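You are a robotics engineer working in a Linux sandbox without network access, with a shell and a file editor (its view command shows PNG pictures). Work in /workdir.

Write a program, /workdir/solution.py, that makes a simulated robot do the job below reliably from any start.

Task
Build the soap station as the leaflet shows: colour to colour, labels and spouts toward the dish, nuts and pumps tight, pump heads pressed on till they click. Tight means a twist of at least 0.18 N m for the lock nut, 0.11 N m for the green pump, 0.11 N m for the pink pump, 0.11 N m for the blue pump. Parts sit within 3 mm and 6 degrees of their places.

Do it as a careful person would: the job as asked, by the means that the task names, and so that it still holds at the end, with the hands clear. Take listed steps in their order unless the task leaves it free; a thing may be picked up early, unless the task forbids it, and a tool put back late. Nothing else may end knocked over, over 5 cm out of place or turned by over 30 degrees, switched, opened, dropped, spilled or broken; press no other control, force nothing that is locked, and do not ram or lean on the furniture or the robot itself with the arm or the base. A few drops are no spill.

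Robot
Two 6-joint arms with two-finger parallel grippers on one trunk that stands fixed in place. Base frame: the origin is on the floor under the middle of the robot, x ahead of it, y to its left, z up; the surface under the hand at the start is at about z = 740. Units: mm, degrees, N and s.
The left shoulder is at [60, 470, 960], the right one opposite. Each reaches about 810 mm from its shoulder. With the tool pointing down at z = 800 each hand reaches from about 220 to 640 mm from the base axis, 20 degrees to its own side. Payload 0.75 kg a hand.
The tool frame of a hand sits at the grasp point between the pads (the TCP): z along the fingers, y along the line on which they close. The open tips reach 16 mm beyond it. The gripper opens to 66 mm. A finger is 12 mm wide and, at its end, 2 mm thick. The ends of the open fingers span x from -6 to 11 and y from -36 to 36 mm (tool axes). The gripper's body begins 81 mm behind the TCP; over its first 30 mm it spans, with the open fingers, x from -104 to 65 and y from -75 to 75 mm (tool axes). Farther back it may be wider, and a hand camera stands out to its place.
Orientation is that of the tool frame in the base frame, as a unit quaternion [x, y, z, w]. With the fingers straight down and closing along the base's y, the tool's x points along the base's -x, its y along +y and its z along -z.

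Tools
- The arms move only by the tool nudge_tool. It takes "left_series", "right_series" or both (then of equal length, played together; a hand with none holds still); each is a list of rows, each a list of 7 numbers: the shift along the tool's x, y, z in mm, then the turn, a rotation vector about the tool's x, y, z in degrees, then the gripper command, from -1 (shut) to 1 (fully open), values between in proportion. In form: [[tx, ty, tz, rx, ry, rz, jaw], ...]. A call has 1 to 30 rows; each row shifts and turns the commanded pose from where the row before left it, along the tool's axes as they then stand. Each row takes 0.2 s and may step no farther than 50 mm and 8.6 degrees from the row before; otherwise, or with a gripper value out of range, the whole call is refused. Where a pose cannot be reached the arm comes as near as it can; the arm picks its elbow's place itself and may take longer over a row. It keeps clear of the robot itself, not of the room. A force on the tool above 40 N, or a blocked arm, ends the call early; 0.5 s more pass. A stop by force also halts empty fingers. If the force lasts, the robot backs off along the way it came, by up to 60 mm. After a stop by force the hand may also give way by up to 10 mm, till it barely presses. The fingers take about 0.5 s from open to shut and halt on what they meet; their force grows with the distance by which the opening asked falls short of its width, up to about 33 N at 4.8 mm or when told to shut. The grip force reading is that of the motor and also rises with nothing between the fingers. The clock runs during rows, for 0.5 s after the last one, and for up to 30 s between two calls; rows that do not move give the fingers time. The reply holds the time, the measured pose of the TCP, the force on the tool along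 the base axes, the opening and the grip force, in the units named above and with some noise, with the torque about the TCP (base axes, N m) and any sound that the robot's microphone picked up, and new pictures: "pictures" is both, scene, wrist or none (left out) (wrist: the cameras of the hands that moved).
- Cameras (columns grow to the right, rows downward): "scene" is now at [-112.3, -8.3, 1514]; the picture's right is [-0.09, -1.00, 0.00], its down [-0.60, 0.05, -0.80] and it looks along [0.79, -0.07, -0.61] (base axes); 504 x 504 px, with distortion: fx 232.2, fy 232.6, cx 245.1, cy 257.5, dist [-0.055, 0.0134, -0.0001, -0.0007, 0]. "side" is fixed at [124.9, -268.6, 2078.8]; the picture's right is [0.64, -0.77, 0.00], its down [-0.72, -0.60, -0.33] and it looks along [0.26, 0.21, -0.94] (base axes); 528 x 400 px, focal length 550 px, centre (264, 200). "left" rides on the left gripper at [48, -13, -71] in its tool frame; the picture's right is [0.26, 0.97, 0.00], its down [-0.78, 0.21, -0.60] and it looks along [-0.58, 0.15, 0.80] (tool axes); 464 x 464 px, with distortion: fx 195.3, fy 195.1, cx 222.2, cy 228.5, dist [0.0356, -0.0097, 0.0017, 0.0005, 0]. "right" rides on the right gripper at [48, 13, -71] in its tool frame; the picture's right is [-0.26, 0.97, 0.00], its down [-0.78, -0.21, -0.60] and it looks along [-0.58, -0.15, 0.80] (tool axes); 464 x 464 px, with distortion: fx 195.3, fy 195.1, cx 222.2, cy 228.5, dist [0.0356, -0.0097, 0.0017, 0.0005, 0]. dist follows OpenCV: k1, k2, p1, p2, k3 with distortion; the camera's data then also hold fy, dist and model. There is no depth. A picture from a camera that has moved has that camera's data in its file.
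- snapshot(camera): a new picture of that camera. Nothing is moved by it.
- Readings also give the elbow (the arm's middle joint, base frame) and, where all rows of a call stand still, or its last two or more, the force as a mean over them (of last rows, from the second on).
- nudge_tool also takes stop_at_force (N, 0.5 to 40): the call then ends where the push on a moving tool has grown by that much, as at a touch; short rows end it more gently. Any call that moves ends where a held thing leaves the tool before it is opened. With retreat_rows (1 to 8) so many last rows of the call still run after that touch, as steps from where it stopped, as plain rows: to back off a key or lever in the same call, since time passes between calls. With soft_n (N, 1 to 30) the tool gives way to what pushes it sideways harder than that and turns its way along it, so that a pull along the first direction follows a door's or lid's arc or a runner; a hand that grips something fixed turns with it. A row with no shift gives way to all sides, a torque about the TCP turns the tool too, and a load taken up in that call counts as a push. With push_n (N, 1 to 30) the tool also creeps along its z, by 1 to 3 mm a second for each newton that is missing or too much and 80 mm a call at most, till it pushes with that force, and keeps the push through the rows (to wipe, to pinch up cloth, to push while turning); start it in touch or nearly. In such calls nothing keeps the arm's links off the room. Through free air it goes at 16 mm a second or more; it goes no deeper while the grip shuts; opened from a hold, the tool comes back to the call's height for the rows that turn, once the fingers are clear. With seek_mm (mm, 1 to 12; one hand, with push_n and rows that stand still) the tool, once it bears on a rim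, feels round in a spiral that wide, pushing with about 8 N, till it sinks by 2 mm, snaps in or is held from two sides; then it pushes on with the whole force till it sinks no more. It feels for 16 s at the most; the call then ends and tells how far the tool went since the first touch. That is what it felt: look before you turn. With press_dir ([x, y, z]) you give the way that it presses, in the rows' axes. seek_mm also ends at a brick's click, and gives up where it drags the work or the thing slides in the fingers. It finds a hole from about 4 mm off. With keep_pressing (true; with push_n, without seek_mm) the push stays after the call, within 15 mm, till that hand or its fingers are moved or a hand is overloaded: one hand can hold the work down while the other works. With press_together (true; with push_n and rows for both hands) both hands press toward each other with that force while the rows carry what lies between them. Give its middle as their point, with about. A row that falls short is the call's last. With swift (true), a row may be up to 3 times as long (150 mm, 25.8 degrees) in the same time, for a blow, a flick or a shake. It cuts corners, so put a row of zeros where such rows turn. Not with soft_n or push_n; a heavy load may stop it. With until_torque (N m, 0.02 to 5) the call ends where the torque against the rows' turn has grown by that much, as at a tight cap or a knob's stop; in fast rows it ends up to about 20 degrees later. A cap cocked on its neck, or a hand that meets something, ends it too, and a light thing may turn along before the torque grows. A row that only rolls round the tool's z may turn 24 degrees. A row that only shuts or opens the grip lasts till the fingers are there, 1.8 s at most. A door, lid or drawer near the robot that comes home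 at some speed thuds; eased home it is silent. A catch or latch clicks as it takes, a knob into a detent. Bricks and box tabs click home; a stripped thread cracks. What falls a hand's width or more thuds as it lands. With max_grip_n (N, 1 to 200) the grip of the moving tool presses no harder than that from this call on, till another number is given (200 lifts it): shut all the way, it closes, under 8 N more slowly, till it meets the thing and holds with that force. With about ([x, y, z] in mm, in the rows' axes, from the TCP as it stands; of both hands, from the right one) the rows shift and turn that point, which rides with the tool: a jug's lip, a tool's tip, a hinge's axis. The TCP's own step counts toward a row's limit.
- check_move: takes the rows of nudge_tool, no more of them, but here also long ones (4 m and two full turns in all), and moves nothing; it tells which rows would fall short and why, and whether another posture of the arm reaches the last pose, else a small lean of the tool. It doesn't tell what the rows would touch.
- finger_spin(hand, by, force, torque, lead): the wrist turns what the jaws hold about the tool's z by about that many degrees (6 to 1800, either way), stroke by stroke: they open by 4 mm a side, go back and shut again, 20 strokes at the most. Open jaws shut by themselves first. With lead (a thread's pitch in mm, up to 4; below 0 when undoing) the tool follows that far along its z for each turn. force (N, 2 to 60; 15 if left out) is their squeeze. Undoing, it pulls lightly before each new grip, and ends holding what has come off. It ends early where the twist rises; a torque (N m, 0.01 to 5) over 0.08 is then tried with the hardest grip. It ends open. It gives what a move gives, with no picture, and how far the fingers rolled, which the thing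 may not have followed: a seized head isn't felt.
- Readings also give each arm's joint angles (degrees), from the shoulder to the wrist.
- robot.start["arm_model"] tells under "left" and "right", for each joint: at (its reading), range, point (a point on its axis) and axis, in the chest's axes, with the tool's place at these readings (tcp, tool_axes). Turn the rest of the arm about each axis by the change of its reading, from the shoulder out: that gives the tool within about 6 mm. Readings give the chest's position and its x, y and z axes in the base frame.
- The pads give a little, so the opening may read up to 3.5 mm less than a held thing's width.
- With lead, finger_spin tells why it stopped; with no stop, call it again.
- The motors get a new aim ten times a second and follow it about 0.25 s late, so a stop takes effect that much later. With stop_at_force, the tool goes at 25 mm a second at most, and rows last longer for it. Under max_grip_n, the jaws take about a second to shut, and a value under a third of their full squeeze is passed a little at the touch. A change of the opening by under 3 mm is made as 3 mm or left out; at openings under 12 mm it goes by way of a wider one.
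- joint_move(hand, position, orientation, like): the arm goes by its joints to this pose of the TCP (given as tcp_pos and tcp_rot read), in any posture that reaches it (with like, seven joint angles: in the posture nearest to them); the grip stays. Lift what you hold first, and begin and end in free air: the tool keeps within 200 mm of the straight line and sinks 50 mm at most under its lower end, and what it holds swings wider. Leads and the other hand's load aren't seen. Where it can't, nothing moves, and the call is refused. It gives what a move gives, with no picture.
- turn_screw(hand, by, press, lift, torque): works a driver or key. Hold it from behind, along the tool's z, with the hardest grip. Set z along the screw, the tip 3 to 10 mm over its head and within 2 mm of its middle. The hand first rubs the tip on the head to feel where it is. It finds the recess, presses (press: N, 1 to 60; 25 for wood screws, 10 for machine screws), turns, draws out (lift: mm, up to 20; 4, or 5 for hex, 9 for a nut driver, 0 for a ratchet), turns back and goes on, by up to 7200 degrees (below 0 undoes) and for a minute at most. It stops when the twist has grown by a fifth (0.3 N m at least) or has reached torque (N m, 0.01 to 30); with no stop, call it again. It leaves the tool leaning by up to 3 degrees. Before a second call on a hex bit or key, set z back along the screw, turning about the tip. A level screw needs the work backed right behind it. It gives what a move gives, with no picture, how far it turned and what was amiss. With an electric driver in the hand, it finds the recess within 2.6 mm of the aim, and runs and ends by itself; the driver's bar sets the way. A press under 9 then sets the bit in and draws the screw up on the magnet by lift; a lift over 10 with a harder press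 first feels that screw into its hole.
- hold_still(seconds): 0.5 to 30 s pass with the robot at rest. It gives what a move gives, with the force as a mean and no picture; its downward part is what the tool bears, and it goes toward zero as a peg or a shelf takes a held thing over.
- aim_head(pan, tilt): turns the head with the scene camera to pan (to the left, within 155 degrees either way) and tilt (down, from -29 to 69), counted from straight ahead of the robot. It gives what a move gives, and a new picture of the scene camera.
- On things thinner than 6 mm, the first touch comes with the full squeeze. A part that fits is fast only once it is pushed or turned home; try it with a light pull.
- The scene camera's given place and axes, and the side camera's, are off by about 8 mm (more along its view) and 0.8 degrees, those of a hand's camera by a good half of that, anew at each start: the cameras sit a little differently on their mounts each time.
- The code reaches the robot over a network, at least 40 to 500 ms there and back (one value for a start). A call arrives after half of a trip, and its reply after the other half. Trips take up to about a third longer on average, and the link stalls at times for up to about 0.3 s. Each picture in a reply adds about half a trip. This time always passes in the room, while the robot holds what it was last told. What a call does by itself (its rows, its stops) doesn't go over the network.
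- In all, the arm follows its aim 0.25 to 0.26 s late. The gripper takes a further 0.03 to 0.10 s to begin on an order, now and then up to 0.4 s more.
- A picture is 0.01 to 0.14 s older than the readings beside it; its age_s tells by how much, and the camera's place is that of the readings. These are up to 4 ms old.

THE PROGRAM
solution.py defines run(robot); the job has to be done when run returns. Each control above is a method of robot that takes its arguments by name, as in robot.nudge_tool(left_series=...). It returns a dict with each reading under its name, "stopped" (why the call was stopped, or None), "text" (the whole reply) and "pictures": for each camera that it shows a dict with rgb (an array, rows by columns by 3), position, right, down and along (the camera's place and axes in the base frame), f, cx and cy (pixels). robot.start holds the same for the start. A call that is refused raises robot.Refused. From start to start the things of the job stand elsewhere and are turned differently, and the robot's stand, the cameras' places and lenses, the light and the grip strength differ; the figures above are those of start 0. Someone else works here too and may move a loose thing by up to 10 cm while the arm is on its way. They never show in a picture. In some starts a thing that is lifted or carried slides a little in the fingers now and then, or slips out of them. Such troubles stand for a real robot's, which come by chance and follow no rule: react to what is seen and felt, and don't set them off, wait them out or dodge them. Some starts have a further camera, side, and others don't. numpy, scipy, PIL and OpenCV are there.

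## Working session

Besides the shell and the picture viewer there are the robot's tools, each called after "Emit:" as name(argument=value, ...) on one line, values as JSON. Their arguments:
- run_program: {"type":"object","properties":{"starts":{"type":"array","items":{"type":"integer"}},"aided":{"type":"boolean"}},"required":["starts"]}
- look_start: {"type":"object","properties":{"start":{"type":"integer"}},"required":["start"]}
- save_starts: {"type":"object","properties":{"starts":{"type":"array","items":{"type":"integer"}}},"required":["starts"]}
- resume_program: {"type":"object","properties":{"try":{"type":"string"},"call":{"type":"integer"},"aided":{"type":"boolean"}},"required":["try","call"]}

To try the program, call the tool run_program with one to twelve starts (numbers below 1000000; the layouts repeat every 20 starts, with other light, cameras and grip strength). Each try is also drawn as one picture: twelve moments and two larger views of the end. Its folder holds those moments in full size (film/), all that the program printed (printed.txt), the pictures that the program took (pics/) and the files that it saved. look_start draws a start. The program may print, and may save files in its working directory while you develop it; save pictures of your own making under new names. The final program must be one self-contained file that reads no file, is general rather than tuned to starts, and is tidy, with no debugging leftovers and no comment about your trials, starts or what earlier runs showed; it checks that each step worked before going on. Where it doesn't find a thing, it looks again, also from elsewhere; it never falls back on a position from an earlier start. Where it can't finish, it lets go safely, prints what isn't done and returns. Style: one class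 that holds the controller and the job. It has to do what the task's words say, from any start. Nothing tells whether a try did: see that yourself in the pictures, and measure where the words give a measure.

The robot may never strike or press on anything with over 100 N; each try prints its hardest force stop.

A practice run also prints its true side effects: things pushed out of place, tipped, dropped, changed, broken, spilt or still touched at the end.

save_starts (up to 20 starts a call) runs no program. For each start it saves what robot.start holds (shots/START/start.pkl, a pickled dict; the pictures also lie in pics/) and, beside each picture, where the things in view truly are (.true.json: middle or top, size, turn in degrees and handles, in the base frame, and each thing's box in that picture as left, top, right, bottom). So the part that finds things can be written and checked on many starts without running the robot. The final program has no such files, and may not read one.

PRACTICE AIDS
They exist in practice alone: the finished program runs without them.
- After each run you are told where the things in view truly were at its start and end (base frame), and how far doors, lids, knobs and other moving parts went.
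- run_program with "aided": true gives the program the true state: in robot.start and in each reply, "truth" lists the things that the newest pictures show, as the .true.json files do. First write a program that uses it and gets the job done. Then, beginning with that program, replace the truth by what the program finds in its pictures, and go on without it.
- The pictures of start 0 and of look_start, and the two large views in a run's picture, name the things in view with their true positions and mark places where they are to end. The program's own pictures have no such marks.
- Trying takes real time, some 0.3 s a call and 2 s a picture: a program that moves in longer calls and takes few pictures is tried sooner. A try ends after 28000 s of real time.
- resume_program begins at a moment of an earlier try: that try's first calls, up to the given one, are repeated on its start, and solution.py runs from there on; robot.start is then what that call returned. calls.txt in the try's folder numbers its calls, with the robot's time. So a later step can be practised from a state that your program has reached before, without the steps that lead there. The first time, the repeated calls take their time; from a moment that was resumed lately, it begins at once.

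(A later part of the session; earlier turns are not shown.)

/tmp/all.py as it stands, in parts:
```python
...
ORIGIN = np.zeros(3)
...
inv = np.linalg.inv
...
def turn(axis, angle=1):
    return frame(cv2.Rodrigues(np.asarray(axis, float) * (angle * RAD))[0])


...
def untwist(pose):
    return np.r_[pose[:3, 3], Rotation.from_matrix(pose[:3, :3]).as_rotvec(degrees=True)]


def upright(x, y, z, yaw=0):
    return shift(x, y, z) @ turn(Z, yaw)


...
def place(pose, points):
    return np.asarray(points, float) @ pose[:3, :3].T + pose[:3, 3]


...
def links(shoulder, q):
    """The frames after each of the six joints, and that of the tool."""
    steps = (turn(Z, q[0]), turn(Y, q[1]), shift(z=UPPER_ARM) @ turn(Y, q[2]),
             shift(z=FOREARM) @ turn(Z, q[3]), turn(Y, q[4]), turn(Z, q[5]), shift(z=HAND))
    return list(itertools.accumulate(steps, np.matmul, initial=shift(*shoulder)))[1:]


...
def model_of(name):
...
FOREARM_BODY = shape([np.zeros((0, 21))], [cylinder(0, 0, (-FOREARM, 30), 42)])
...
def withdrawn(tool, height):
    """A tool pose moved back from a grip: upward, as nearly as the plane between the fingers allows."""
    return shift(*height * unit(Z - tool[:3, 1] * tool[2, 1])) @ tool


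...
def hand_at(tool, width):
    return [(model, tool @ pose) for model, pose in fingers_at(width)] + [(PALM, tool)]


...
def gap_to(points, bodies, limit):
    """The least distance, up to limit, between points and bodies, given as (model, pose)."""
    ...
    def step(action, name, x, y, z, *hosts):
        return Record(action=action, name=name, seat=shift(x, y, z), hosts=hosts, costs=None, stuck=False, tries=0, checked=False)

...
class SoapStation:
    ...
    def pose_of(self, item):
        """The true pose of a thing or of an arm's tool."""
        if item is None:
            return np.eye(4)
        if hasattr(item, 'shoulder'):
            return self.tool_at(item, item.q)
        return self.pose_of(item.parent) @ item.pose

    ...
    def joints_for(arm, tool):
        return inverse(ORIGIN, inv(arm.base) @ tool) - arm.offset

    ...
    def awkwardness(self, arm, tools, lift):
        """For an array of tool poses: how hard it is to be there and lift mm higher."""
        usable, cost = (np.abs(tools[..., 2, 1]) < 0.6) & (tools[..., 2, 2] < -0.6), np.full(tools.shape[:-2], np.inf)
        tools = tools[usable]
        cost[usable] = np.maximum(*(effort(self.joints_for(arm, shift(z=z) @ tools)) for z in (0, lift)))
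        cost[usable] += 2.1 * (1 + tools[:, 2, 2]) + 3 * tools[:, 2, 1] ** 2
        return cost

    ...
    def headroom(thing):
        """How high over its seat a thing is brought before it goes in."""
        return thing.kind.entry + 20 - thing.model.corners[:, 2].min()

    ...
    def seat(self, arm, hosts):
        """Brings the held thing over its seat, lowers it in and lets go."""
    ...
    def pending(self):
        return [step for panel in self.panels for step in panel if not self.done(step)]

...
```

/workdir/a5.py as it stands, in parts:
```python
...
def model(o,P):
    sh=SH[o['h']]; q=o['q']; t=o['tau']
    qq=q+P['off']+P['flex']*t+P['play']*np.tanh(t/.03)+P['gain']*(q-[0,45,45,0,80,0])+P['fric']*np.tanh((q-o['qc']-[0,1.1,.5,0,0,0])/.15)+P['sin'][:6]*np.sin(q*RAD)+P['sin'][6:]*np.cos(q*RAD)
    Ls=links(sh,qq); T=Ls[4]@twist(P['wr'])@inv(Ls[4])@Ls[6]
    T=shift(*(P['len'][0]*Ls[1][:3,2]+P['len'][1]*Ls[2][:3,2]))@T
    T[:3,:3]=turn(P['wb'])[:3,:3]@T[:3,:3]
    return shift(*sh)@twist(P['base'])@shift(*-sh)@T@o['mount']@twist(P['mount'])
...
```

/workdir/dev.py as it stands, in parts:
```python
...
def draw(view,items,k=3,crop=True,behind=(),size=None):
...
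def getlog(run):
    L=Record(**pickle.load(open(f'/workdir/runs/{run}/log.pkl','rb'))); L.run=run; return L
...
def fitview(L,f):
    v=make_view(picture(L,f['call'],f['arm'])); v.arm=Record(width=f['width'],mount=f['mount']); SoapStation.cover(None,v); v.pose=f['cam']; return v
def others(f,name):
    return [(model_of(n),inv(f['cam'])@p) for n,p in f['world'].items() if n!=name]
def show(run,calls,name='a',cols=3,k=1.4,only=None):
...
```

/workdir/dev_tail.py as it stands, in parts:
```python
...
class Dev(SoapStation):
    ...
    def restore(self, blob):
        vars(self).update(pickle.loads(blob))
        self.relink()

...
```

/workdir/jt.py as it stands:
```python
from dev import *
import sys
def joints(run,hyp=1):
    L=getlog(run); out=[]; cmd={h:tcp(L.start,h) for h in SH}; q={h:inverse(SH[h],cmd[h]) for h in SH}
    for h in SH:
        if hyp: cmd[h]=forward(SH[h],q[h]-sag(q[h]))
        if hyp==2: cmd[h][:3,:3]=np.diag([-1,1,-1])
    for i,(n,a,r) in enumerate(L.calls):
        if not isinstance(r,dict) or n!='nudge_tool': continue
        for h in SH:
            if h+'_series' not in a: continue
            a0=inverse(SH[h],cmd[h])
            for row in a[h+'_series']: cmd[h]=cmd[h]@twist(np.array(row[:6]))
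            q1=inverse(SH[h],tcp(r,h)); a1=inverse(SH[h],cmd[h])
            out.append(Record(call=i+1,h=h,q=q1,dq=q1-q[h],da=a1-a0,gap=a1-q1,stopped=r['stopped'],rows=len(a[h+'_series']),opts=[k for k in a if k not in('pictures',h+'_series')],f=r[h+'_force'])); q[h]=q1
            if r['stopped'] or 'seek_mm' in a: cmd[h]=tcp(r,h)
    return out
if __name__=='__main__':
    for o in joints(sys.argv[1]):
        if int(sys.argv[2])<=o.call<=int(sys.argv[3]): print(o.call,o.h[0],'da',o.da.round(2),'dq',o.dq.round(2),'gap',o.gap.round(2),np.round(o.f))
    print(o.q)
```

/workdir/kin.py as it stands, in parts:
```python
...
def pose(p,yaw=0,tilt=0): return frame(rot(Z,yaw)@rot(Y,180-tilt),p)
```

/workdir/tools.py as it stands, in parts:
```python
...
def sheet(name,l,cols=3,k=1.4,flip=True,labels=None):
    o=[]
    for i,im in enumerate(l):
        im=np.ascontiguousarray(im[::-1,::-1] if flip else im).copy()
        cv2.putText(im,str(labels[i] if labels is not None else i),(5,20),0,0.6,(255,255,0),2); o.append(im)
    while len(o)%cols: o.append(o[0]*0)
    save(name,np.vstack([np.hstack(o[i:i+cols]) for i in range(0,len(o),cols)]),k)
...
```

```bash
cd /workdir && grep "fit fingers" runs/025_start121/trace.txt | head -12 | sed 's/  */ /g'; python -c "
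from dev import *
show('025_start121',[4,5,144,149],cols=2,k=1.3)
L=getlog('025_start121'); job=Dev(Record(start=L.start))
for c in (4,5,8,14,26):
    f=[f for f in L.fits if f['call']==c][0]; print(c,untwist(inv(job.arms[f['arm']=='right'].mount)@f['mount']))
"
```

```text
 4 12.6 fit fingers ok share 0.82 n 111 off 3.8 [ 0.9 -2.7 -8.2 -0.4 0. -1.6]
 5 15.0 fit fingers ok share 0.88 n 120 off 1.7 [ 0. 0. -0.1 -0.3 -0.1 -0.4]
 6 17.6 fit fingers ok share 0.91 n 123 off 0.8 [ 0. 0. 0. -0.1 -0. -0.2]
 7 20.8 fit fingers ok share 0.90 n 122 off 0.7 [ 0. 0. -0. -0.1 -0. -0.1]
 8 23.5 fit fingers ok share 0.88 n 119 off 0.4 [ 0. -0. -0. -0. 0. -0.1]
 9 26.9 fit fingers BAD share 0.59 n 79 off 0.4 [ 0. 0. 0. -0. 0. -0.1]
 10 29.6 fit fingers ok share 0.61 n 82 off 0.5 [-0. -0. 0.1 -0. 0. -0. ]
 11 32.2 fit fingers ok share 0.79 n 107 off 0.6 [ 0. 0. 0. -0.1 0. -0.1]
 12 35.9 fit fingers ok share 0.84 n 114 off 0.5 [ 0. 0. -0. -0.1 0. -0. ]
 13 40.1 fit fingers ok share 0.87 n 117 off 0.5 [ 0. -0. -0. -0.1 0. -0. ]
 14 43.3 fit fingers ok share 0.91 n 123 off 0.6 [ 0. -0. -0. -0.1 -0. -0. ]
 16 55.3 fit fingers ok share 0.90 n 122 off 2.7 [-8.9 -1.3 8.2 0.2 0.2 -0.5]
4 [ 3.94 -3.48  7.5   0.11 -1.08  0.85]
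5 [ 4.41 -3.33  7.55  0.22 -1.41  1.  ]
8 [ 4.54 -3.12  7.48  0.35 -1.5   1.11]
14 [ 4.5  -3.14  7.45  0.34 -1.46  1.16]
26 [ -0.86  -2.87 -11.87  -0.35  -0.08   0.67]
```

View /workdir/v/a.png

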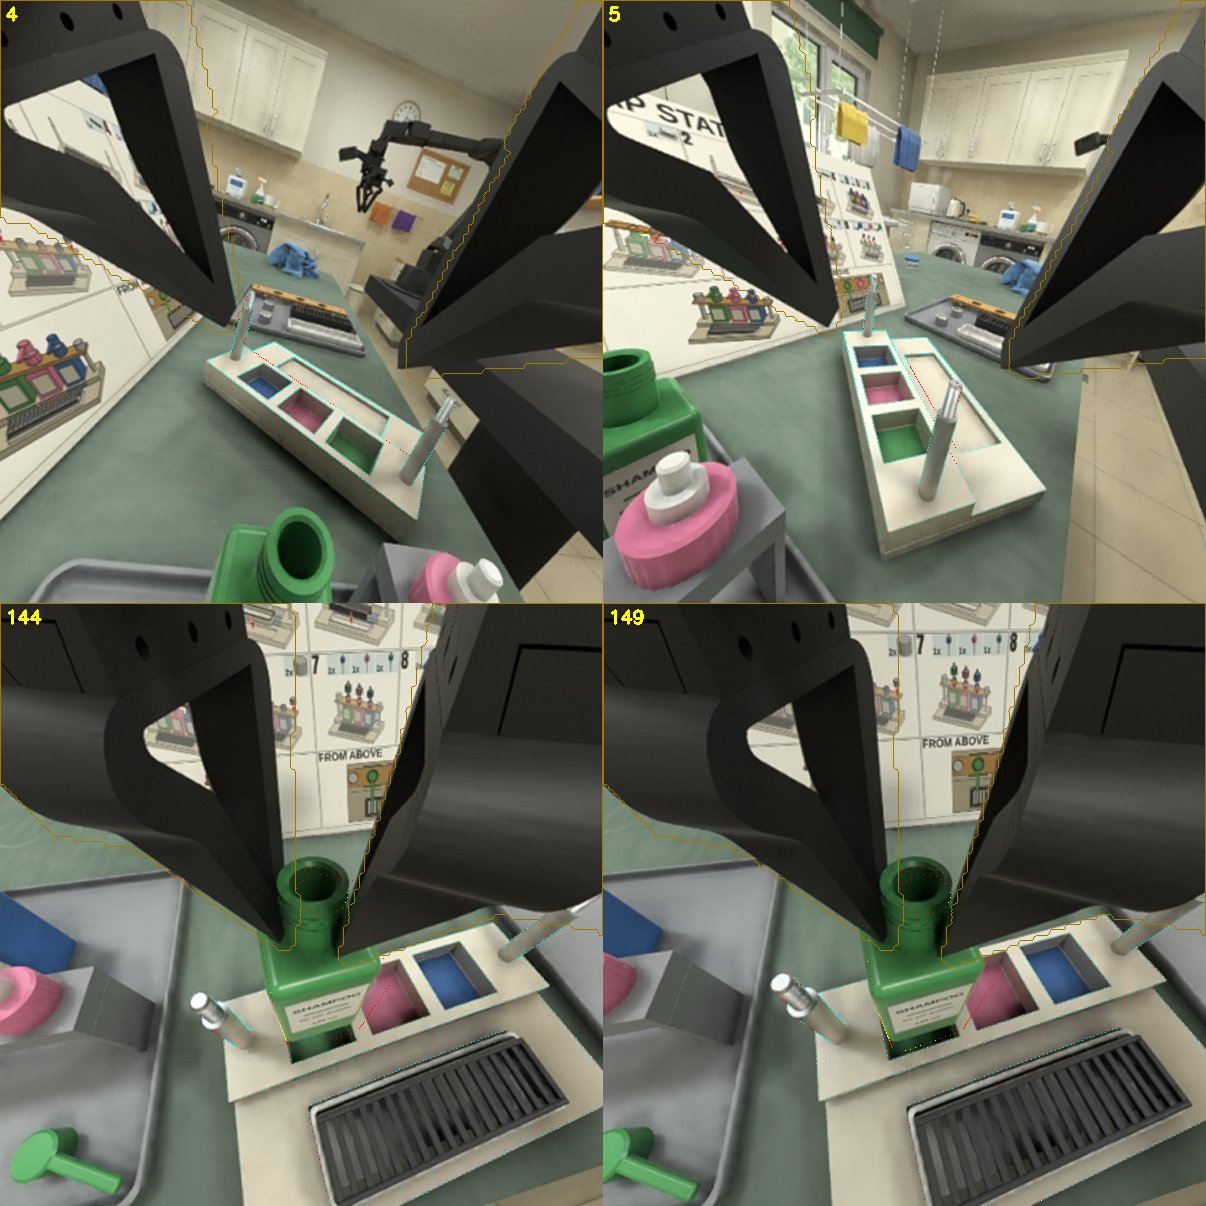

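```bash
cd /workdir && cat >> dev.py <<'E'
def closeups(run,items,cols=4,size=330,name='a'):
    """items: (call, thing)"""
    L=getlog(run); ims=[]
    for c,n in items:
        f=[f for f in L.fits if f['call']==c and f['name']==n][-1]; v=fitview(L,f)
        ims.append(draw(v,[(model_of(n),f['pose'])],3,True,others(f,n),size))
    sheet(name,ims,cols,1,True,[c for c,n in items])
E
python -c "
from dev import *
closeups('025_start122',[(56,'dish'),(58,'dish'),(59,'dish'),(110,'grid'),(111,'grid'),(171,'grid')],3,460)"; python tr.py 025_start122 104 120 f | grep grid
```

```text
105 fit grid ok share 0.96 n 143 off 0.9 [-0.2 0 -0.3 0 0.1 0]
107 fit grid ok share 0.97 n 152 off 1.1 [0 0.3 0.1 0 0 -0.1]
109 gripped grid 34.7 of 36 [-1.4 1.1 0.1 0.3 -0.3 -0.2]
110 fit grid ok share 0.91 n 132 off 0.9 [0.4 0.2 0.2 0.2 0 0.1]
111 fit grid SLID share 0.80 n 134 off 2.8 [-3.3 0.1 -7 0.3 -2.9 -0.2]
115 fit grid ok share 0.73 n 129 off 1.3 [0.3 -1.7 3.6 -0.7 0.1 0.2]
116 fit grid BAD share 0.38 n 74 off 3.9 [2 0.4 0 0 -0.2 0]
117 fit grid BAD share 0.37 n 51 off 1.2 [-0.7 0.1 0.6 -0.1 0.2 0]
118 fit grid ok share 0.80 n 101 off 1.3 [-0.4 -0.2 0.4 -0.2 0.3 0.1]
119 fit grid SLID share 0.70 n 106 off 1.6 [1.5 -2.9 0.1 0.9 0.3 3.8]
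120 fit grid SLID share 0.72 n 99 off 1.7 [-1.8 -4 0.8 -0.1 0.1 4.6]
120 ===== put grid
120 truth drip grid [-211.1 -85.4 4 114]
120 ===== put grid
120 truth drip grid [-211.1 -85.4 4 114]
```

View /workdir/v/a.png

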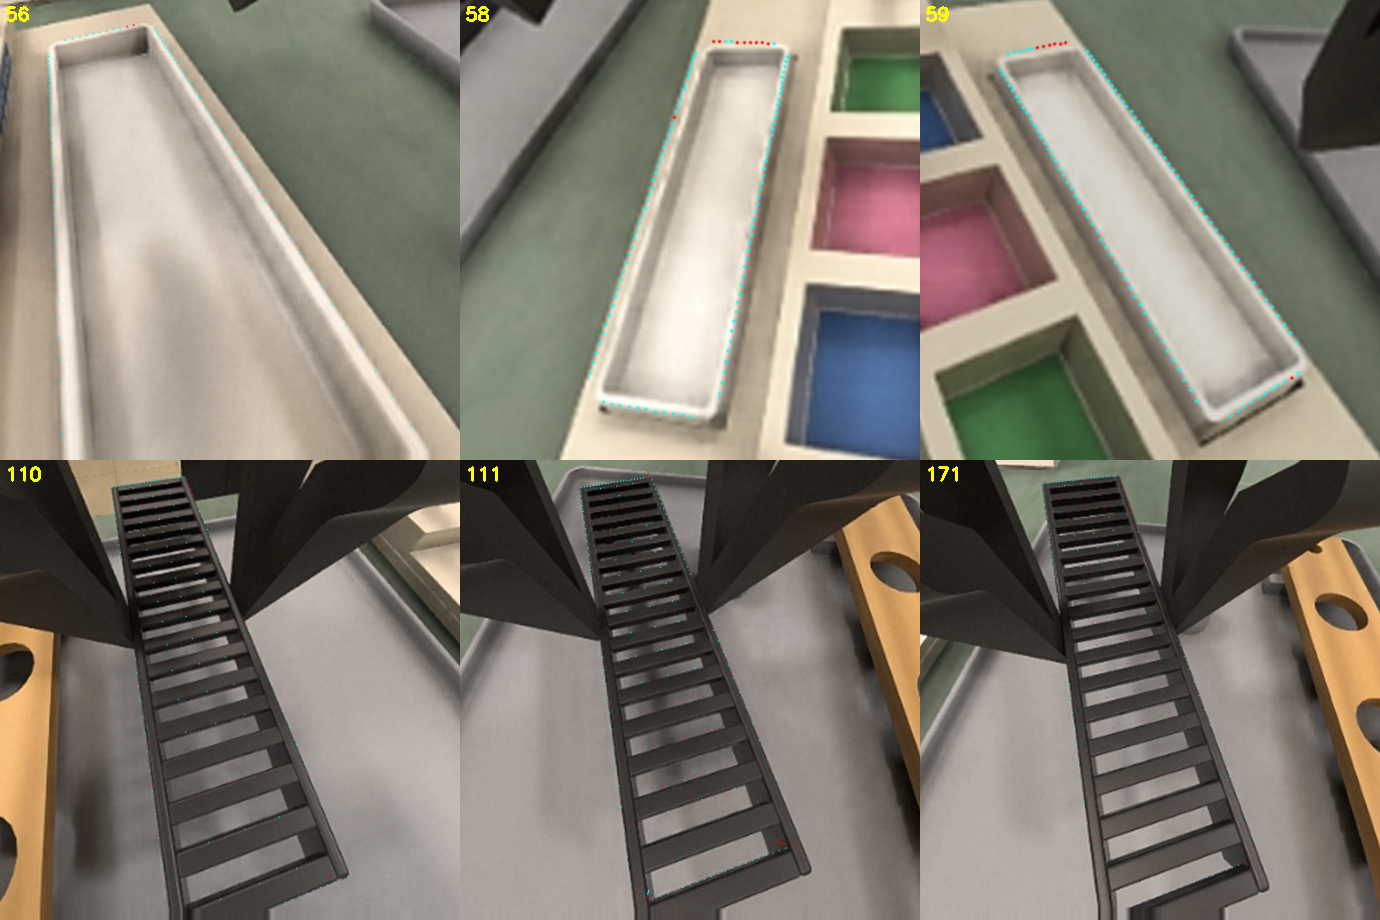

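```bash
cd /workdir && python jt.py 025_start122 70 77 | sed 's/  */ /g'; python tr.py 025_start128 0 500 | grep -v "SLID\|=====" | cut -c1-130 | head -90
```

```text
70 l da [0. 0. 0. 0. 0. 0.] dq [ 0.03 -0.06 0.15 -0.09 -0.17 0.07] gap [ 0.02 -0.46 -0.9 -0.06 0.33 0.18] [-6. 4. 4.]
71 l da [-11.55 -19.87 37. -1.48 -32.36 -83.84] dq [ -8.72 -18.09 36.46 -0.79 -32.36 -82.97] gap [-2.8 -2.25 -0.36 -0.75 0.33 -0.69] [15. -4. -8.]
72 l da [ 0. -0. 0. -0. -0. -0.] dq [-0.49 -0.12 0.17 -0.05 0.13 -0.38] gap [-2.31 -2.13 -0.53 -0.7 0.2 -0.31] [ 13. -4. -10.]
73 l da [-2.92 -0.04 -0.99 -0.38 0.02 -1.86] dq [-4.12 -0. -0.3 -0.42 0.8 -2.28] gap [-1.11 -2.16 -1.23 -0.66 -0.58 0.11] [-3. 7. -8.]
74 l da [ 2.08 1.78 -0.39 -0.25 0.34 2.19] dq [ 0.16 0.05 -0.14 -0.5 0.22 0.38] gap [ 0.81 -0.43 -1.48 -0.41 -0.45 1.92] [-12. 11. 4.]
75 l da [ 1.56 0.25 -0.47 -0.01 0.44 1.65] dq [ 0.5 0.28 -0.33 -0.71 0.38 2.73] gap [ 1.86 -0.46 -1.63 0.29 -0.4 0.83] [-15. 10. 2.]
76 l da [ 1.34 0.24 -0.46 -0.17 0.41 1.41] dq [ 0.68 0.36 -0.7 -0.28 0.52 1.78] gap [ 2.52 -0.57 -1.39 0.4 -0.51 0.46] [-14. 6. 1.]
77 l da [ 0.93 0. -0.01 -0.14 0.13 1.01] dq [ 0.85 0.2 -0.32 -0.15 0.16 1.25] gap [ 2.59 -0.78 -1.07 0.41 -0.55 0.22] [-14. 4. 1.]
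[-10.8 -8.14 104.29 2.26 84.3 -11.72]
26 drag left 20 59.7 20 of 51 [600.3 105.6 740 0.2 -0.1 123.7] [489.2 77.5 740 0 0 -90]
39 gripped stand 59.8 of 59.7 [0.8 -0.2 -2.8 -0.1 -0.3 -0.3] [5 5.8 0] [2.3 3.1 0] [1.8 2.6 0] [1.9 2.5 0] [1.9 2.5 0]
48 STOPPED nudge_tool stopped in row 5 (left hand): the force on the tool passed its limit at 40 N (the readings are from after th
48 TROUBLE the left arm was stopped: stopped in row 5 (left hand): the force on the tool passed its limit at 40 N (the readings ar
56 truth drip dish [-3.6 202 4 -169]
56 drag left 30 11.1 36 of 36 [556.3 102.9 739.8 0 0 168.7] [489.2 77.5 740 0 0 -90]
65 gripped stand 11.3 of 11.1 [0.4 0 -0.6 0 -0.2 0.2] [-13.7 -18.4 0] [9.5 5.7 0] [9.7 8.9 0] [9.5 9.1 0] [9.3 8.9 0]
77 dragged [480.6 68.2 740 0 0 -90.7]
77 drag left 30 11.1 20 of 20 [480.6 68.2 740 0 0 -90.7] [489.2 77.5 740 0 0 -90]
85 gripped stand 11.3 of 11.1 [-0.6 0.3 -2.2 0.7 -0.4 -0.1] [-12.2 -12.1 0] [2.6 -5.5 0] [7 5 0] [6.7 5.1 0] [4.8 6.3 0]
96 dragged [478.6 71.1 740 0 0 -90.4]
96 drag left 30 11.1 20 of 20 [478.6 71.1 740 0 0 -90.4] [489.2 77.5 740 0 0 -90]
107 gripped stand 11.3 of 11.1 [-1.3 -1.1 1.6 0.3 0 -0.3] [-9 -14.5 0] [12.2 10.7 0] [10 11.6 0] [6.9 11.2 0] [6.7 11 0]
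118 dragged [476 75.4 740 0 0 -92.1]
118 drag left 30 11.1 2 of 2 [476 75.4 740 0 0 -92.1] [489.2 77.5 740 0 0 -90]
125 gripped stand 11.3 of 11.1 [0.3 0 -0.1 -0.1 -0.2 0.2] [9.8 4.5 0] [3.6 5.8 0] [2.4 6 0] [2.5 5.9 0] [2.5 5.8 0]
136 dragged [488.4 78.9 740 0 0 -90.5]
136 truth drip dish [174.4 38 4 91]
136 drag left 30 11.1 19 of 41 [488.4 78.9 740 0 0 -90.5] [544.2 14.5 740 0 0 0]
144 gripped stand 11.3 of 11.1 [0.1 0.1 -1 -0.1 0.4 0.1] [11.6 15 0] [2.6 1.2 0]
151 dragged [545.6 93.6 740.1 0.1 -0.1 -59.5]
151 drag left 20 59.7 26 of 26 [545.6 93.6 740.1 0.1 -0.1 -59.5] [544.2 14.5 740 0 0 0]
160 gripped stand 59.9 of 59.7 [-2.3 0.6 -0.7 -0.1 -0.1 0.2] [-22 -31.1 0] [-2.1 2.4 0] [3.4 8.6 0] [7.1 10.4 0] [8.5 10 0]
171 dragged [539.1 3.9 740.1 0 0 0.5]
171 drag left 30 11.1 2 of 2 [539.1 3.9 740.1 0 0 0.5] [544.2 14.5 740 0 0 0]
181 gripped stand 11.3 of 11.1 [0.5 0.1 -1 0.2 0.7 -0.5] [5.9 7.9 0] [5.7 4 0] [5.2 3.5 0] [4.8 3.6 0] [2.6 2.8 0]
192 dragged [540.5 10.2 740.1 0 0 -2.1]
192 drag left 30 11.1 1 of 1 [540.5 10.2 740.1 0 0 -2.1] [544.2 14.5 740 0 0 0]
200 gripped stand 11.3 of 11.1 [0.6 -0.1 -1.2 -0.4 -0.1 0.1] [2.5 3.2 0] [2.6 3.1 0] [2.9 2.9 0] [2.8 2.9 0] [2.5 3 0]
211 dragged [540.4 10.6 740.1 0 0 -2.1]
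211 drag left 30 11.1 1 of 1 [540.4 10.6 740.1 0 0 -2.1] [544.2 14.5 740 0 0 0]
218 gripped stand 11.3 of 11.1 [0.4 0.3 0.2 -0.3 -0.1 0] [2.7 2.8 0] [2.8 2.6 0] [2.6 2.6 0] [2.7 2.6 0] [2.4 2.7 0]
229 dragged [540.5 10.7 740.1 0 0 -2.1]
229 TROUBLE the dish cannot be taken
236 truth drip dish [-11.3 -109.7 4 3]
236 drag left 20 59.7 27 of 41 [540.5 10.7 740.1 0 0 -2.1] [489.2 77.5 740 0 0 -90]
247 gripped stand 59.8 of 59.7 [-0.2 0.2 -2.5 0 -0.2 0.2] [0.6 -3.1 0] [-0.9 -1.1 0]
254 dragged [557.7 97.4 740.4 0 0.1 -56]
254 drag left 20 59.7 12 of 12 [557.7 97.4 740.4 0 0.1 -56] [489.2 77.5 740 0 0 -90]
262 gripped stand 59.8 of 59.7 [0.1 0.3 1.5 -0.1 -0.4 0.1] [-10.2 -16.9 0] [-5 -2.3 0] [-1.6 1.5 0]
270 dragged [490.3 76 740.1 0 0 -86.2]
270 drag left 30 11.1 1 of 1 [490.3 76 740.1 0 0 -86.2] [489.2 77.5 740 0 0 -90]
281 gripped stand 11.3 of 11.1 [0.8 -0.1 0 -0.1 0.3 0.1] [-1.8 -1.4 0]
287 dragged [488.7 77.3 740 0 0 -87.1]
287 plan dish 4.1 right 40
295 gripped dish 42.8 of 44 [0 -1.4 -0.3 0.1 -0.3 0.2]
303 hover [-0.3 -0.2 9.9 0.1 0.2 0] >7 >7.4 >6.7 >6.5
313 hover [-0.3 1.4 9.9 0.4 0 -0.3] >6.1 >4 >2.8 >1
318 down [1.4 0.2 0.4 -0.4 0.4 0.5]
320 left [1.9 0 -0.4 -0.1 -0.4 0.2]
320 truth drip dish [0.8 -34 12 -179]
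324 review dish 3 [0.2 0.1 0 -0.1 -0.6 0.3]
324 truth drip dish [0.8 -34 12 -179]
324 plan grid 4.9 right 40
333 gripped grid 34.9 of 36 [2.9 -1.6 1.4 0.5 0.2 0.1]
341 hover [1 0.2 16.3 0 0 -0.1] >16.7 >16.4 >15.2 >14.7
350 hover [0.3 0.1 16.6 0 -0.1 0.2] >12.5 >10.4 >6.8 >6.6 >6.2 >3.6 >1.7
358 down [-0.1 -0.8 0.4 0.5 0.1 -0.2]
360 left [-1.6 -0.4 1.7 -0.1 0.5 -0.4]
360 truth drip grid [0.8 -33 16 180]
364 review grid 3 [-0.9 -0.6 1.3 -0.1 0.3 -0.3]
364 truth drip grid [0.8 -33 16 180]
364 plan green bottle 0.1 left 10
372 gripped green bottle 20.2 of 22 [0.6 0.1 -0.1 0.1 -0.2 -0.1]
378 hover [-0.3 -0.5 21.5 -0.2 -0.2 0.1] >17.3 >12.4 >7.5
382 down [0.3 -0.1 -0.8 0 -0.6 0.3]
384 left [-0.2 0.3 -0.2 0.5 -0.1 1.1]
384 truth green pump bottle [-56.8 35 12 1]
384 plan pink bottle 0.4 left 20
392 gripped pink bottle 20.2 of 22 [2.6 -0.1 2.9 0.6 0.1 -0.4]
398 hover [0.2 -1.6 19.5 -0.2 0.1 0.1] >15.9 >11.2 >5.6
402 down [-0.2 1 -1.3 0.6 -0.1 0.1]
404 left [-0.6 0.8 -0.8 0.6 -0.1 0.1]
404 truth pink pump bottle [-0.8 35 12 0]
404 plan blue bottle 1.3 left 30
415 gripped blue bottle 20.2 of 22 [0.9 -0.3 1.1 -0.3 -0.2 0.1]
422 hover [3.4 1.6 27.4 0.2 -0.5 0.1] >24.5 >20.6 >17.8 >14.8 >11.4 >8.2
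429 down [-0.9 0.1 0.5 0.3 0.1 -0.2]
431 left [0 1.1 -0.6 0.3 0.1 0.5]
431 truth blue pump bottle [57.3 36 12 1]
434 review green bottle 3 [-0.3 0.1 -0.1 0.3 0 1.2]
434 review pink bottle 3 [-0.4 0.8 -0.5 0.6 -0.1 -0.2]
434 review blue bottle 3 [0.2 1.4 -0.3 0.7 0.1 0.5]
434 truth blue pump bottle [57.3 36 12 1]
434 drag left 20 43.7 6 of 61 [487.2 75.8 739.9 0.1 -0.1 -87.3] [506.2 77.5 740 0 0 90]
443 gripped stand 42.8 of 43.7 [-0.4 1.6 0.9 -0.2 0.1 0.1] [24.9 24.2 0] [-12 -8.1 0] [-10.1 -7.9 0] [-8.8 -8.5 0] [-6.9 -9.3 0]
454 dragged [547.3 100.7 740 0 0 -87.1]
454 truth lock bar [346.7 13.9 16 88]
454 TROUBLE the bar cannot be taken
462 truth lock bar [346.7 13.9 16 88]
```

```bash
cd /workdir && cat > t34.py <<'E'
from dev import *
import sys
def state(run,call,cls=Dev):
    L=getlog(run); job=cls.__new__(cls); job.robot=None; job.restore(L.states[call]); return job
def culprit(job,arm,tool,width,thing):
    out=[]
    for n,t in job.things.items():
        if t is thing: continue
        P=place(job.pose_of(t),t.model.skin); fr=[arm.base@l for l in links(ORIGIN,job.joints_for(arm,tool)+arm.offset)]
        for part,B in (('fingers',hand_at(tool,width+8)[:2]),('palm',hand_at(tool,width+8)[2:]),('forearm',[(FOREARM_BODY,fr[3])]),('way',[b for z in (15,40,70) for b in hand_at(withdrawn(tool,z),width+8)])):
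            g=gap_to(P,B,6)
            if g<5: out.append('%s-%s %.1f'%(part,n,g))
    return out
def explain(job,step,top=8):
    T=job.things; d=T[step.name]; out=[]
    for arm in job.arms:
        for g in d.kind.grips:
            for yaw in range(0,360,d.model.period or 45):
                goal=T['stand'].pose@step.seat@turn(Z,yaw)
                c=job.awkwardness(arm,(d.pose@g.pose)[None],d.kind.lift)[0],job.awkwardness(arm,(goal@g.pose)[None],job.headroom(d))[0]
                if sum(c)<12: out.append((sum(c)+g.cost,arm,g,goal,c))
    for c,arm,g,goal,cs in sorted(out,key=lambda o:o[0])[:top]: print(arm.name,g.tilt,g.pose[:2,3].round(),np.round(cs,1),culprit(job,arm,d.pose@g.pose,g.width,d),culprit(job,arm,goal@g.pose,g.width,d))
if __name__=='__main__':
    job=state('025_start122',60); job.things['stand'].pose=upright(407.1,80.6,740,88.1); explain(job,job.pending()[0])
    job=state('025_start128',56); job.things['stand'].pose=upright(488.4,78.9,740,-90.5); explain(job,job.pending()[0])
    job=state('025_start128',434); job.things['stand'].pose=upright(506,77.5,740,90); explain(job,job.pending()[0])
E
python t34.py | sed 's/  */ /g'; python jt.py 025_start128 44 49 | sed 's/  */ /g';python tr.py 025_start128 39 56 f
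```

```text
right 30 [-35. 0.] [1. 0.5] [] ['palm-stand -5.6', 'way-stand 1.9', 'fingers-dish 0.3']
right 40 [-6. 0.] [1.8 0.7] [] ['palm-stand 4.0', 'fingers-dish 0.3']
right -40 [-6. 0.] [1.7 0.9] [] ['palm-stand 3.3', 'way-stand 4.8', 'fingers-dish 0.4']
right -30 [-35. 0.] [0.9 0.7] [] ['palm-stand -8.1', 'way-stand -0.6', 'fingers-dish 0.3']
right -30 [5. 0.] [0.4 2.5] [] ['fingers-dish 0.4']
right 30 [-5. 0.] [0.9 2.1] [] ['fingers-dish 0.3']
right -30 [-5. 0.] [0.9 2.5] [] ['fingers-dish 0.4']
right 30 [ 5. -0.] [1.3 2.1] [] ['fingers-dish 0.3']
right 40 [-6. 0.] [0.9 1.3] ['fingers-parts tray 0.9'] ['fingers-stand 2.2', 'palm-stand 2.9', 'way-stand 3.0']
right 30 [-35. 0.] [0.5 0.8] ['fingers-parts tray 1.0'] ['fingers-stand 2.3', 'palm-stand -7.9', 'way-stand -2.6']
right -40 [-6. 0.] [0.9 1.6] ['fingers-parts tray 0.5'] ['fingers-stand 1.8', 'palm-stand 1.7', 'way-stand 3.9']
right -30 [-35. 0.] [0.6 1.1] ['fingers-parts tray 0.9'] ['fingers-stand 2.0', 'palm-stand -8.4', 'way-stand -5.1']
right 40 [-36. 0.] [1. 0.8] ['fingers-parts tray 0.8'] ['fingers-stand 1.3', 'palm-stand -14.2', 'way-stand -12.7']
right -40 [-36. 0.] [0.9 0.9] ['fingers-parts tray 0.7'] ['fingers-stand 1.5', 'palm-stand -15.0', 'way-stand -12.7']
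right 50 [-8. 0.] [1.9 1.6] ['fingers-parts tray 0.4'] ['fingers-stand 1.5', 'palm-stand -5.8', 'way-stand -4.2']
right 50 [-38. 0.] [2. 1.6] ['fingers-parts tray 1.0'] ['fingers-stand 1.8', 'palm-stand -15.0', 'way-stand -15.0']
right 40 [-36. 0.] [2.5 0.8] [] ['fingers-green bottle 3.1']
right -40 [-36. 0.] [2.5 1. ] [] ['fingers-pink bottle 4.5']
right 40 [-6. 0.] [2.2 2.9] [] ['palm-stand 3.2', 'fingers-pink bottle 2.0']
right -40 [-6. 0.] [2.2 3. ] [] ['fingers-pink bottle 2.3']
right 30 [-35. 0.] [1.1 3.6] [] ['fingers-green bottle 2.0']
right -30 [-35. 0.] [1.2 3.6] [] ['fingers-pink bottle 4.5']
44 l da [ 0.21 -0.1 0.21 -0.04 -0.16 0.19] dq [0. 0. 0. 0. 0. 0.] gap [ 2.2 -0. -1.59 0.11 0.22 0.03] [-1. -5. 6.]
45 l da [ 0.21 -0.02 0.05 -0.04 -0.03 0.19] dq [ 0.04 -0.18 0.36 -0.09 -0.28 0.13] gap [ 2.37 0.15 -1.9 0.16 0.48 0.09] [-7. 0. 8.]
46 l da [-1.73 -1.04 0.6 -0.47 -0.37 -1.37] dq [-0.02 0.15 -0.33 -0.01 0.17 0.02] gap [ 0.67 -1.04 -0.97 -0.29 -0.07 -1.3 ] [ 13. -13. 4.]
47 l da [0. 0. 0. 0. 0. 0.] dq [ 0.06 -0.16 0.24 -0.2 -0.13 -0.36] gap [ 0.61 -0.89 -1.21 -0.09 0.06 -0.93] [-16. 15. 2.]
48 l da [ 0.09 -5.57 -4.57 -1.11 8.66 2.24] dq [ 0.29 -0.6 0.62 -1.19 1.58 0.16] gap [ 0.4 -5.86 -6.4 -0.01 7.14 1.15] [-20. 18. 2.]
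49 l da [ 0. -1.62 -0.55 0. -0. -0. ] dq [ 0.09 -0.04 0.11 0.12 -0.66 -0.03] gap [-0.09 -1.58 -0.66 -0.12 0.66 0.03] [ 4. -3. -8.]
[-12.16 -7.23 103.41 3.88 85.09 -4.84]
39 gripped stand 59.8 of 59.7 [0.8 -0.2 -2.8 -0.1 -0.3 -0.3] [5 5.8 0] [2.3 3.1 0] [1.8 2.6 0] [1.9 2.5 0] [1.9 2.5 0]
48 STOPPED nudge_tool stopped in row 5 (left hand): the force on the tool passed its limit at 40 N (the readings are from after the stop); the commanded 
48 TROUBLE the left arm was stopped: stopped in row 5 (left hand): the force on the tool passed its limit at 40 N (the readings are from after the stop);
52 fit stand SLID share 0.92 n 365 off 2.9 [3.1 -4.2 0.1 -0.2 0 -13.7]
53 fit stand ok share 0.91 n 467 off 1.6 [-0.3 -0.5 -0.5 0.2 -0.1 -0.3]
55 fit dish ok share 1.00 n 85 off 1.9 [-1.9 3.6 1 0 0.2 0.6]
56 fit dish ok share 1.00 n 105 off 3.5 [0.7 2.2 0.6 0.2 -0.1 -0.3]
56 ===== put dish
56 truth drip dish [-3.6 202 4 -169]
56 drag left 30 11.1 36 of 36 [556.3 102.9 739.8 0 0 168.7] [489.2 77.5 740 0 0 -90]
```

```bash
cd /workdir && wc -l src/*.py && cat src/a_geom.py
```

```text
  122 src/a_geom.py
  282 src/b_vision.py
   75 src/b_xsearch.py
  128 src/c_things.py
  132 src/d_arm.py
  321 src/e_core.py
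  179 src/f_handle.py
  131 src/g_fasten.py
  131 src/g_stand.py
  161 src/g_survey.py
  225 src/h_job.py
    2 src/z_run.py
 1889 total
import functools
import itertools
from types import SimpleNamespace as Record

import cv2
import numpy as np
from scipy.spatial import ConvexHull
from scipy.spatial.transform import Rotation

# ---------------------------------------------------------------- geometry (mm, degrees)

X, Y, Z = np.eye(3)
ORIGIN = np.zeros(3)
RAD = np.pi / 180
inv = np.linalg.inv
norm = np.linalg.norm


def unit(v):
    v = np.asarray(v, float)
    return v / (norm(v, axis=-1, keepdims=True) + 1e-12)


def wrap(angle, period=360):
    return (angle + period / 2) % period - period / 2


def frame(rotation=np.eye(3), position=(0, 0, 0)):
    pose = np.eye(4)
    pose[:3, :3], pose[:3, 3] = rotation, position
    return pose


def shift(x=0, y=0, z=0):
    return frame(position=(x, y, z))


def turn(axis, angle=1):
    return frame(cv2.Rodrigues(np.asarray(axis, float) * (angle * RAD))[0])


def twist(v):
    """The small motion [shift, rotation vector] as a pose."""
    return shift(*v[:3]) @ turn(v[3:])


def untwist(pose):
    return np.r_[pose[:3, 3], Rotation.from_matrix(pose[:3, :3]).as_rotvec(degrees=True)]


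def upright(x, y, z, yaw=0):
    return shift(x, y, z) @ turn(Z, yaw)


def yaw_of(pose):
    return np.arctan2(pose[1, 0] - pose[0, 1], pose[0, 0] + pose[1, 1]) / RAD


def bearing(v):
    return np.arctan2(v[1], v[0]) / RAD


def heading(angle):
    return np.array([np.cos(angle * RAD), np.sin(angle * RAD), 0])


def angle_between(a, b):
    return np.arccos(np.clip(unit(a) @ unit(b), -1, 1)) / RAD


def place(pose, points):
    return np.asarray(points, float) @ pose[:3, :3].T + pose[:3, 3]


def adjoint(pose):
    """Carries a small motion from a frame's own axes to those that the frame is given in."""
    a = np.zeros((6, 6))
    a[:3, :3] = a[3:, 3:] = pose[:3, :3]
    a[:3, 3:] = np.cross(pose[:3, 3], pose[:3, :3].T).T * RAD
    return a


def spread(sigmas, pose=np.eye(4)):
    """Covariance of small motions with these deviations along and about the axes of pose."""
    a = adjoint(pose) * np.asarray(sigmas, float)
    return a @ a.T


# ---------------------------------------------------------------- the arms' kinematics

UPPER_ARM, FOREARM, HAND = 305.9, 300.0, 199.75
AXES = (2, 1, 1, 2, 1, 2)


def links(shoulder, q):
    """The frames after each of the six joints, and that of the tool."""
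    steps = (turn(Z, q[0]), turn(Y, q[1]), shift(z=UPPER_ARM) @ turn(Y, q[2]),
             shift(z=FOREARM) @ turn(Z, q[3]), turn(Y, q[4]), turn(Z, q[5]), shift(z=HAND))
    return list(itertools.accumulate(steps, np.matmul, initial=shift(*shoulder)))[1:]


def forward(shoulder, q):
    return links(shoulder, q)[-1]


def jacobian(shoulder, q):
    """The small motions of the tool, in the base frame, that a degree of each joint makes."""
    return np.array([adjoint(link)[:, 3 + axis] for link, axis in zip(links(shoulder, q), AXES)]).T


def inverse(shoulder, tool):
    """Joint angles for one tool pose or an array of them; out of reach, the elbow comes out straight."""
    x, y, z = np.moveaxis(tool[..., :3, 3] - tool[..., :3, 2] * HAND - shoulder, -1, 0)
    bend = np.arccos(np.clip((x * x + y * y + z * z - UPPER_ARM ** 2 - FOREARM ** 2) / (2 * UPPER_ARM * FOREARM), -1, 1))
    lean = np.arctan2(np.hypot(x, y), z) - np.arctan2(FOREARM * np.sin(bend), UPPER_ARM + FOREARM * np.cos(bend))
    yaw = np.arctan2(y, x)
    (cy, sy), (cp, sp) = ((np.cos(a)[..., None], np.sin(a)[..., None]) for a in (yaw, lean + bend))
    u, v, w = np.moveaxis(tool[..., :3, :3], -2, 0)
    u, v = cy * u + sy * v, cy * v - sy * u
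    u, w = cp * u - sp * w, cp * w + sp * u
    return np.stack([yaw, lean, bend, np.arctan2(v[..., 2], u[..., 2]),
                     np.arccos(np.clip(w[..., 2], -1, 1)), np.arctan2(w[..., 1], -w[..., 0])], -1) / RAD
```

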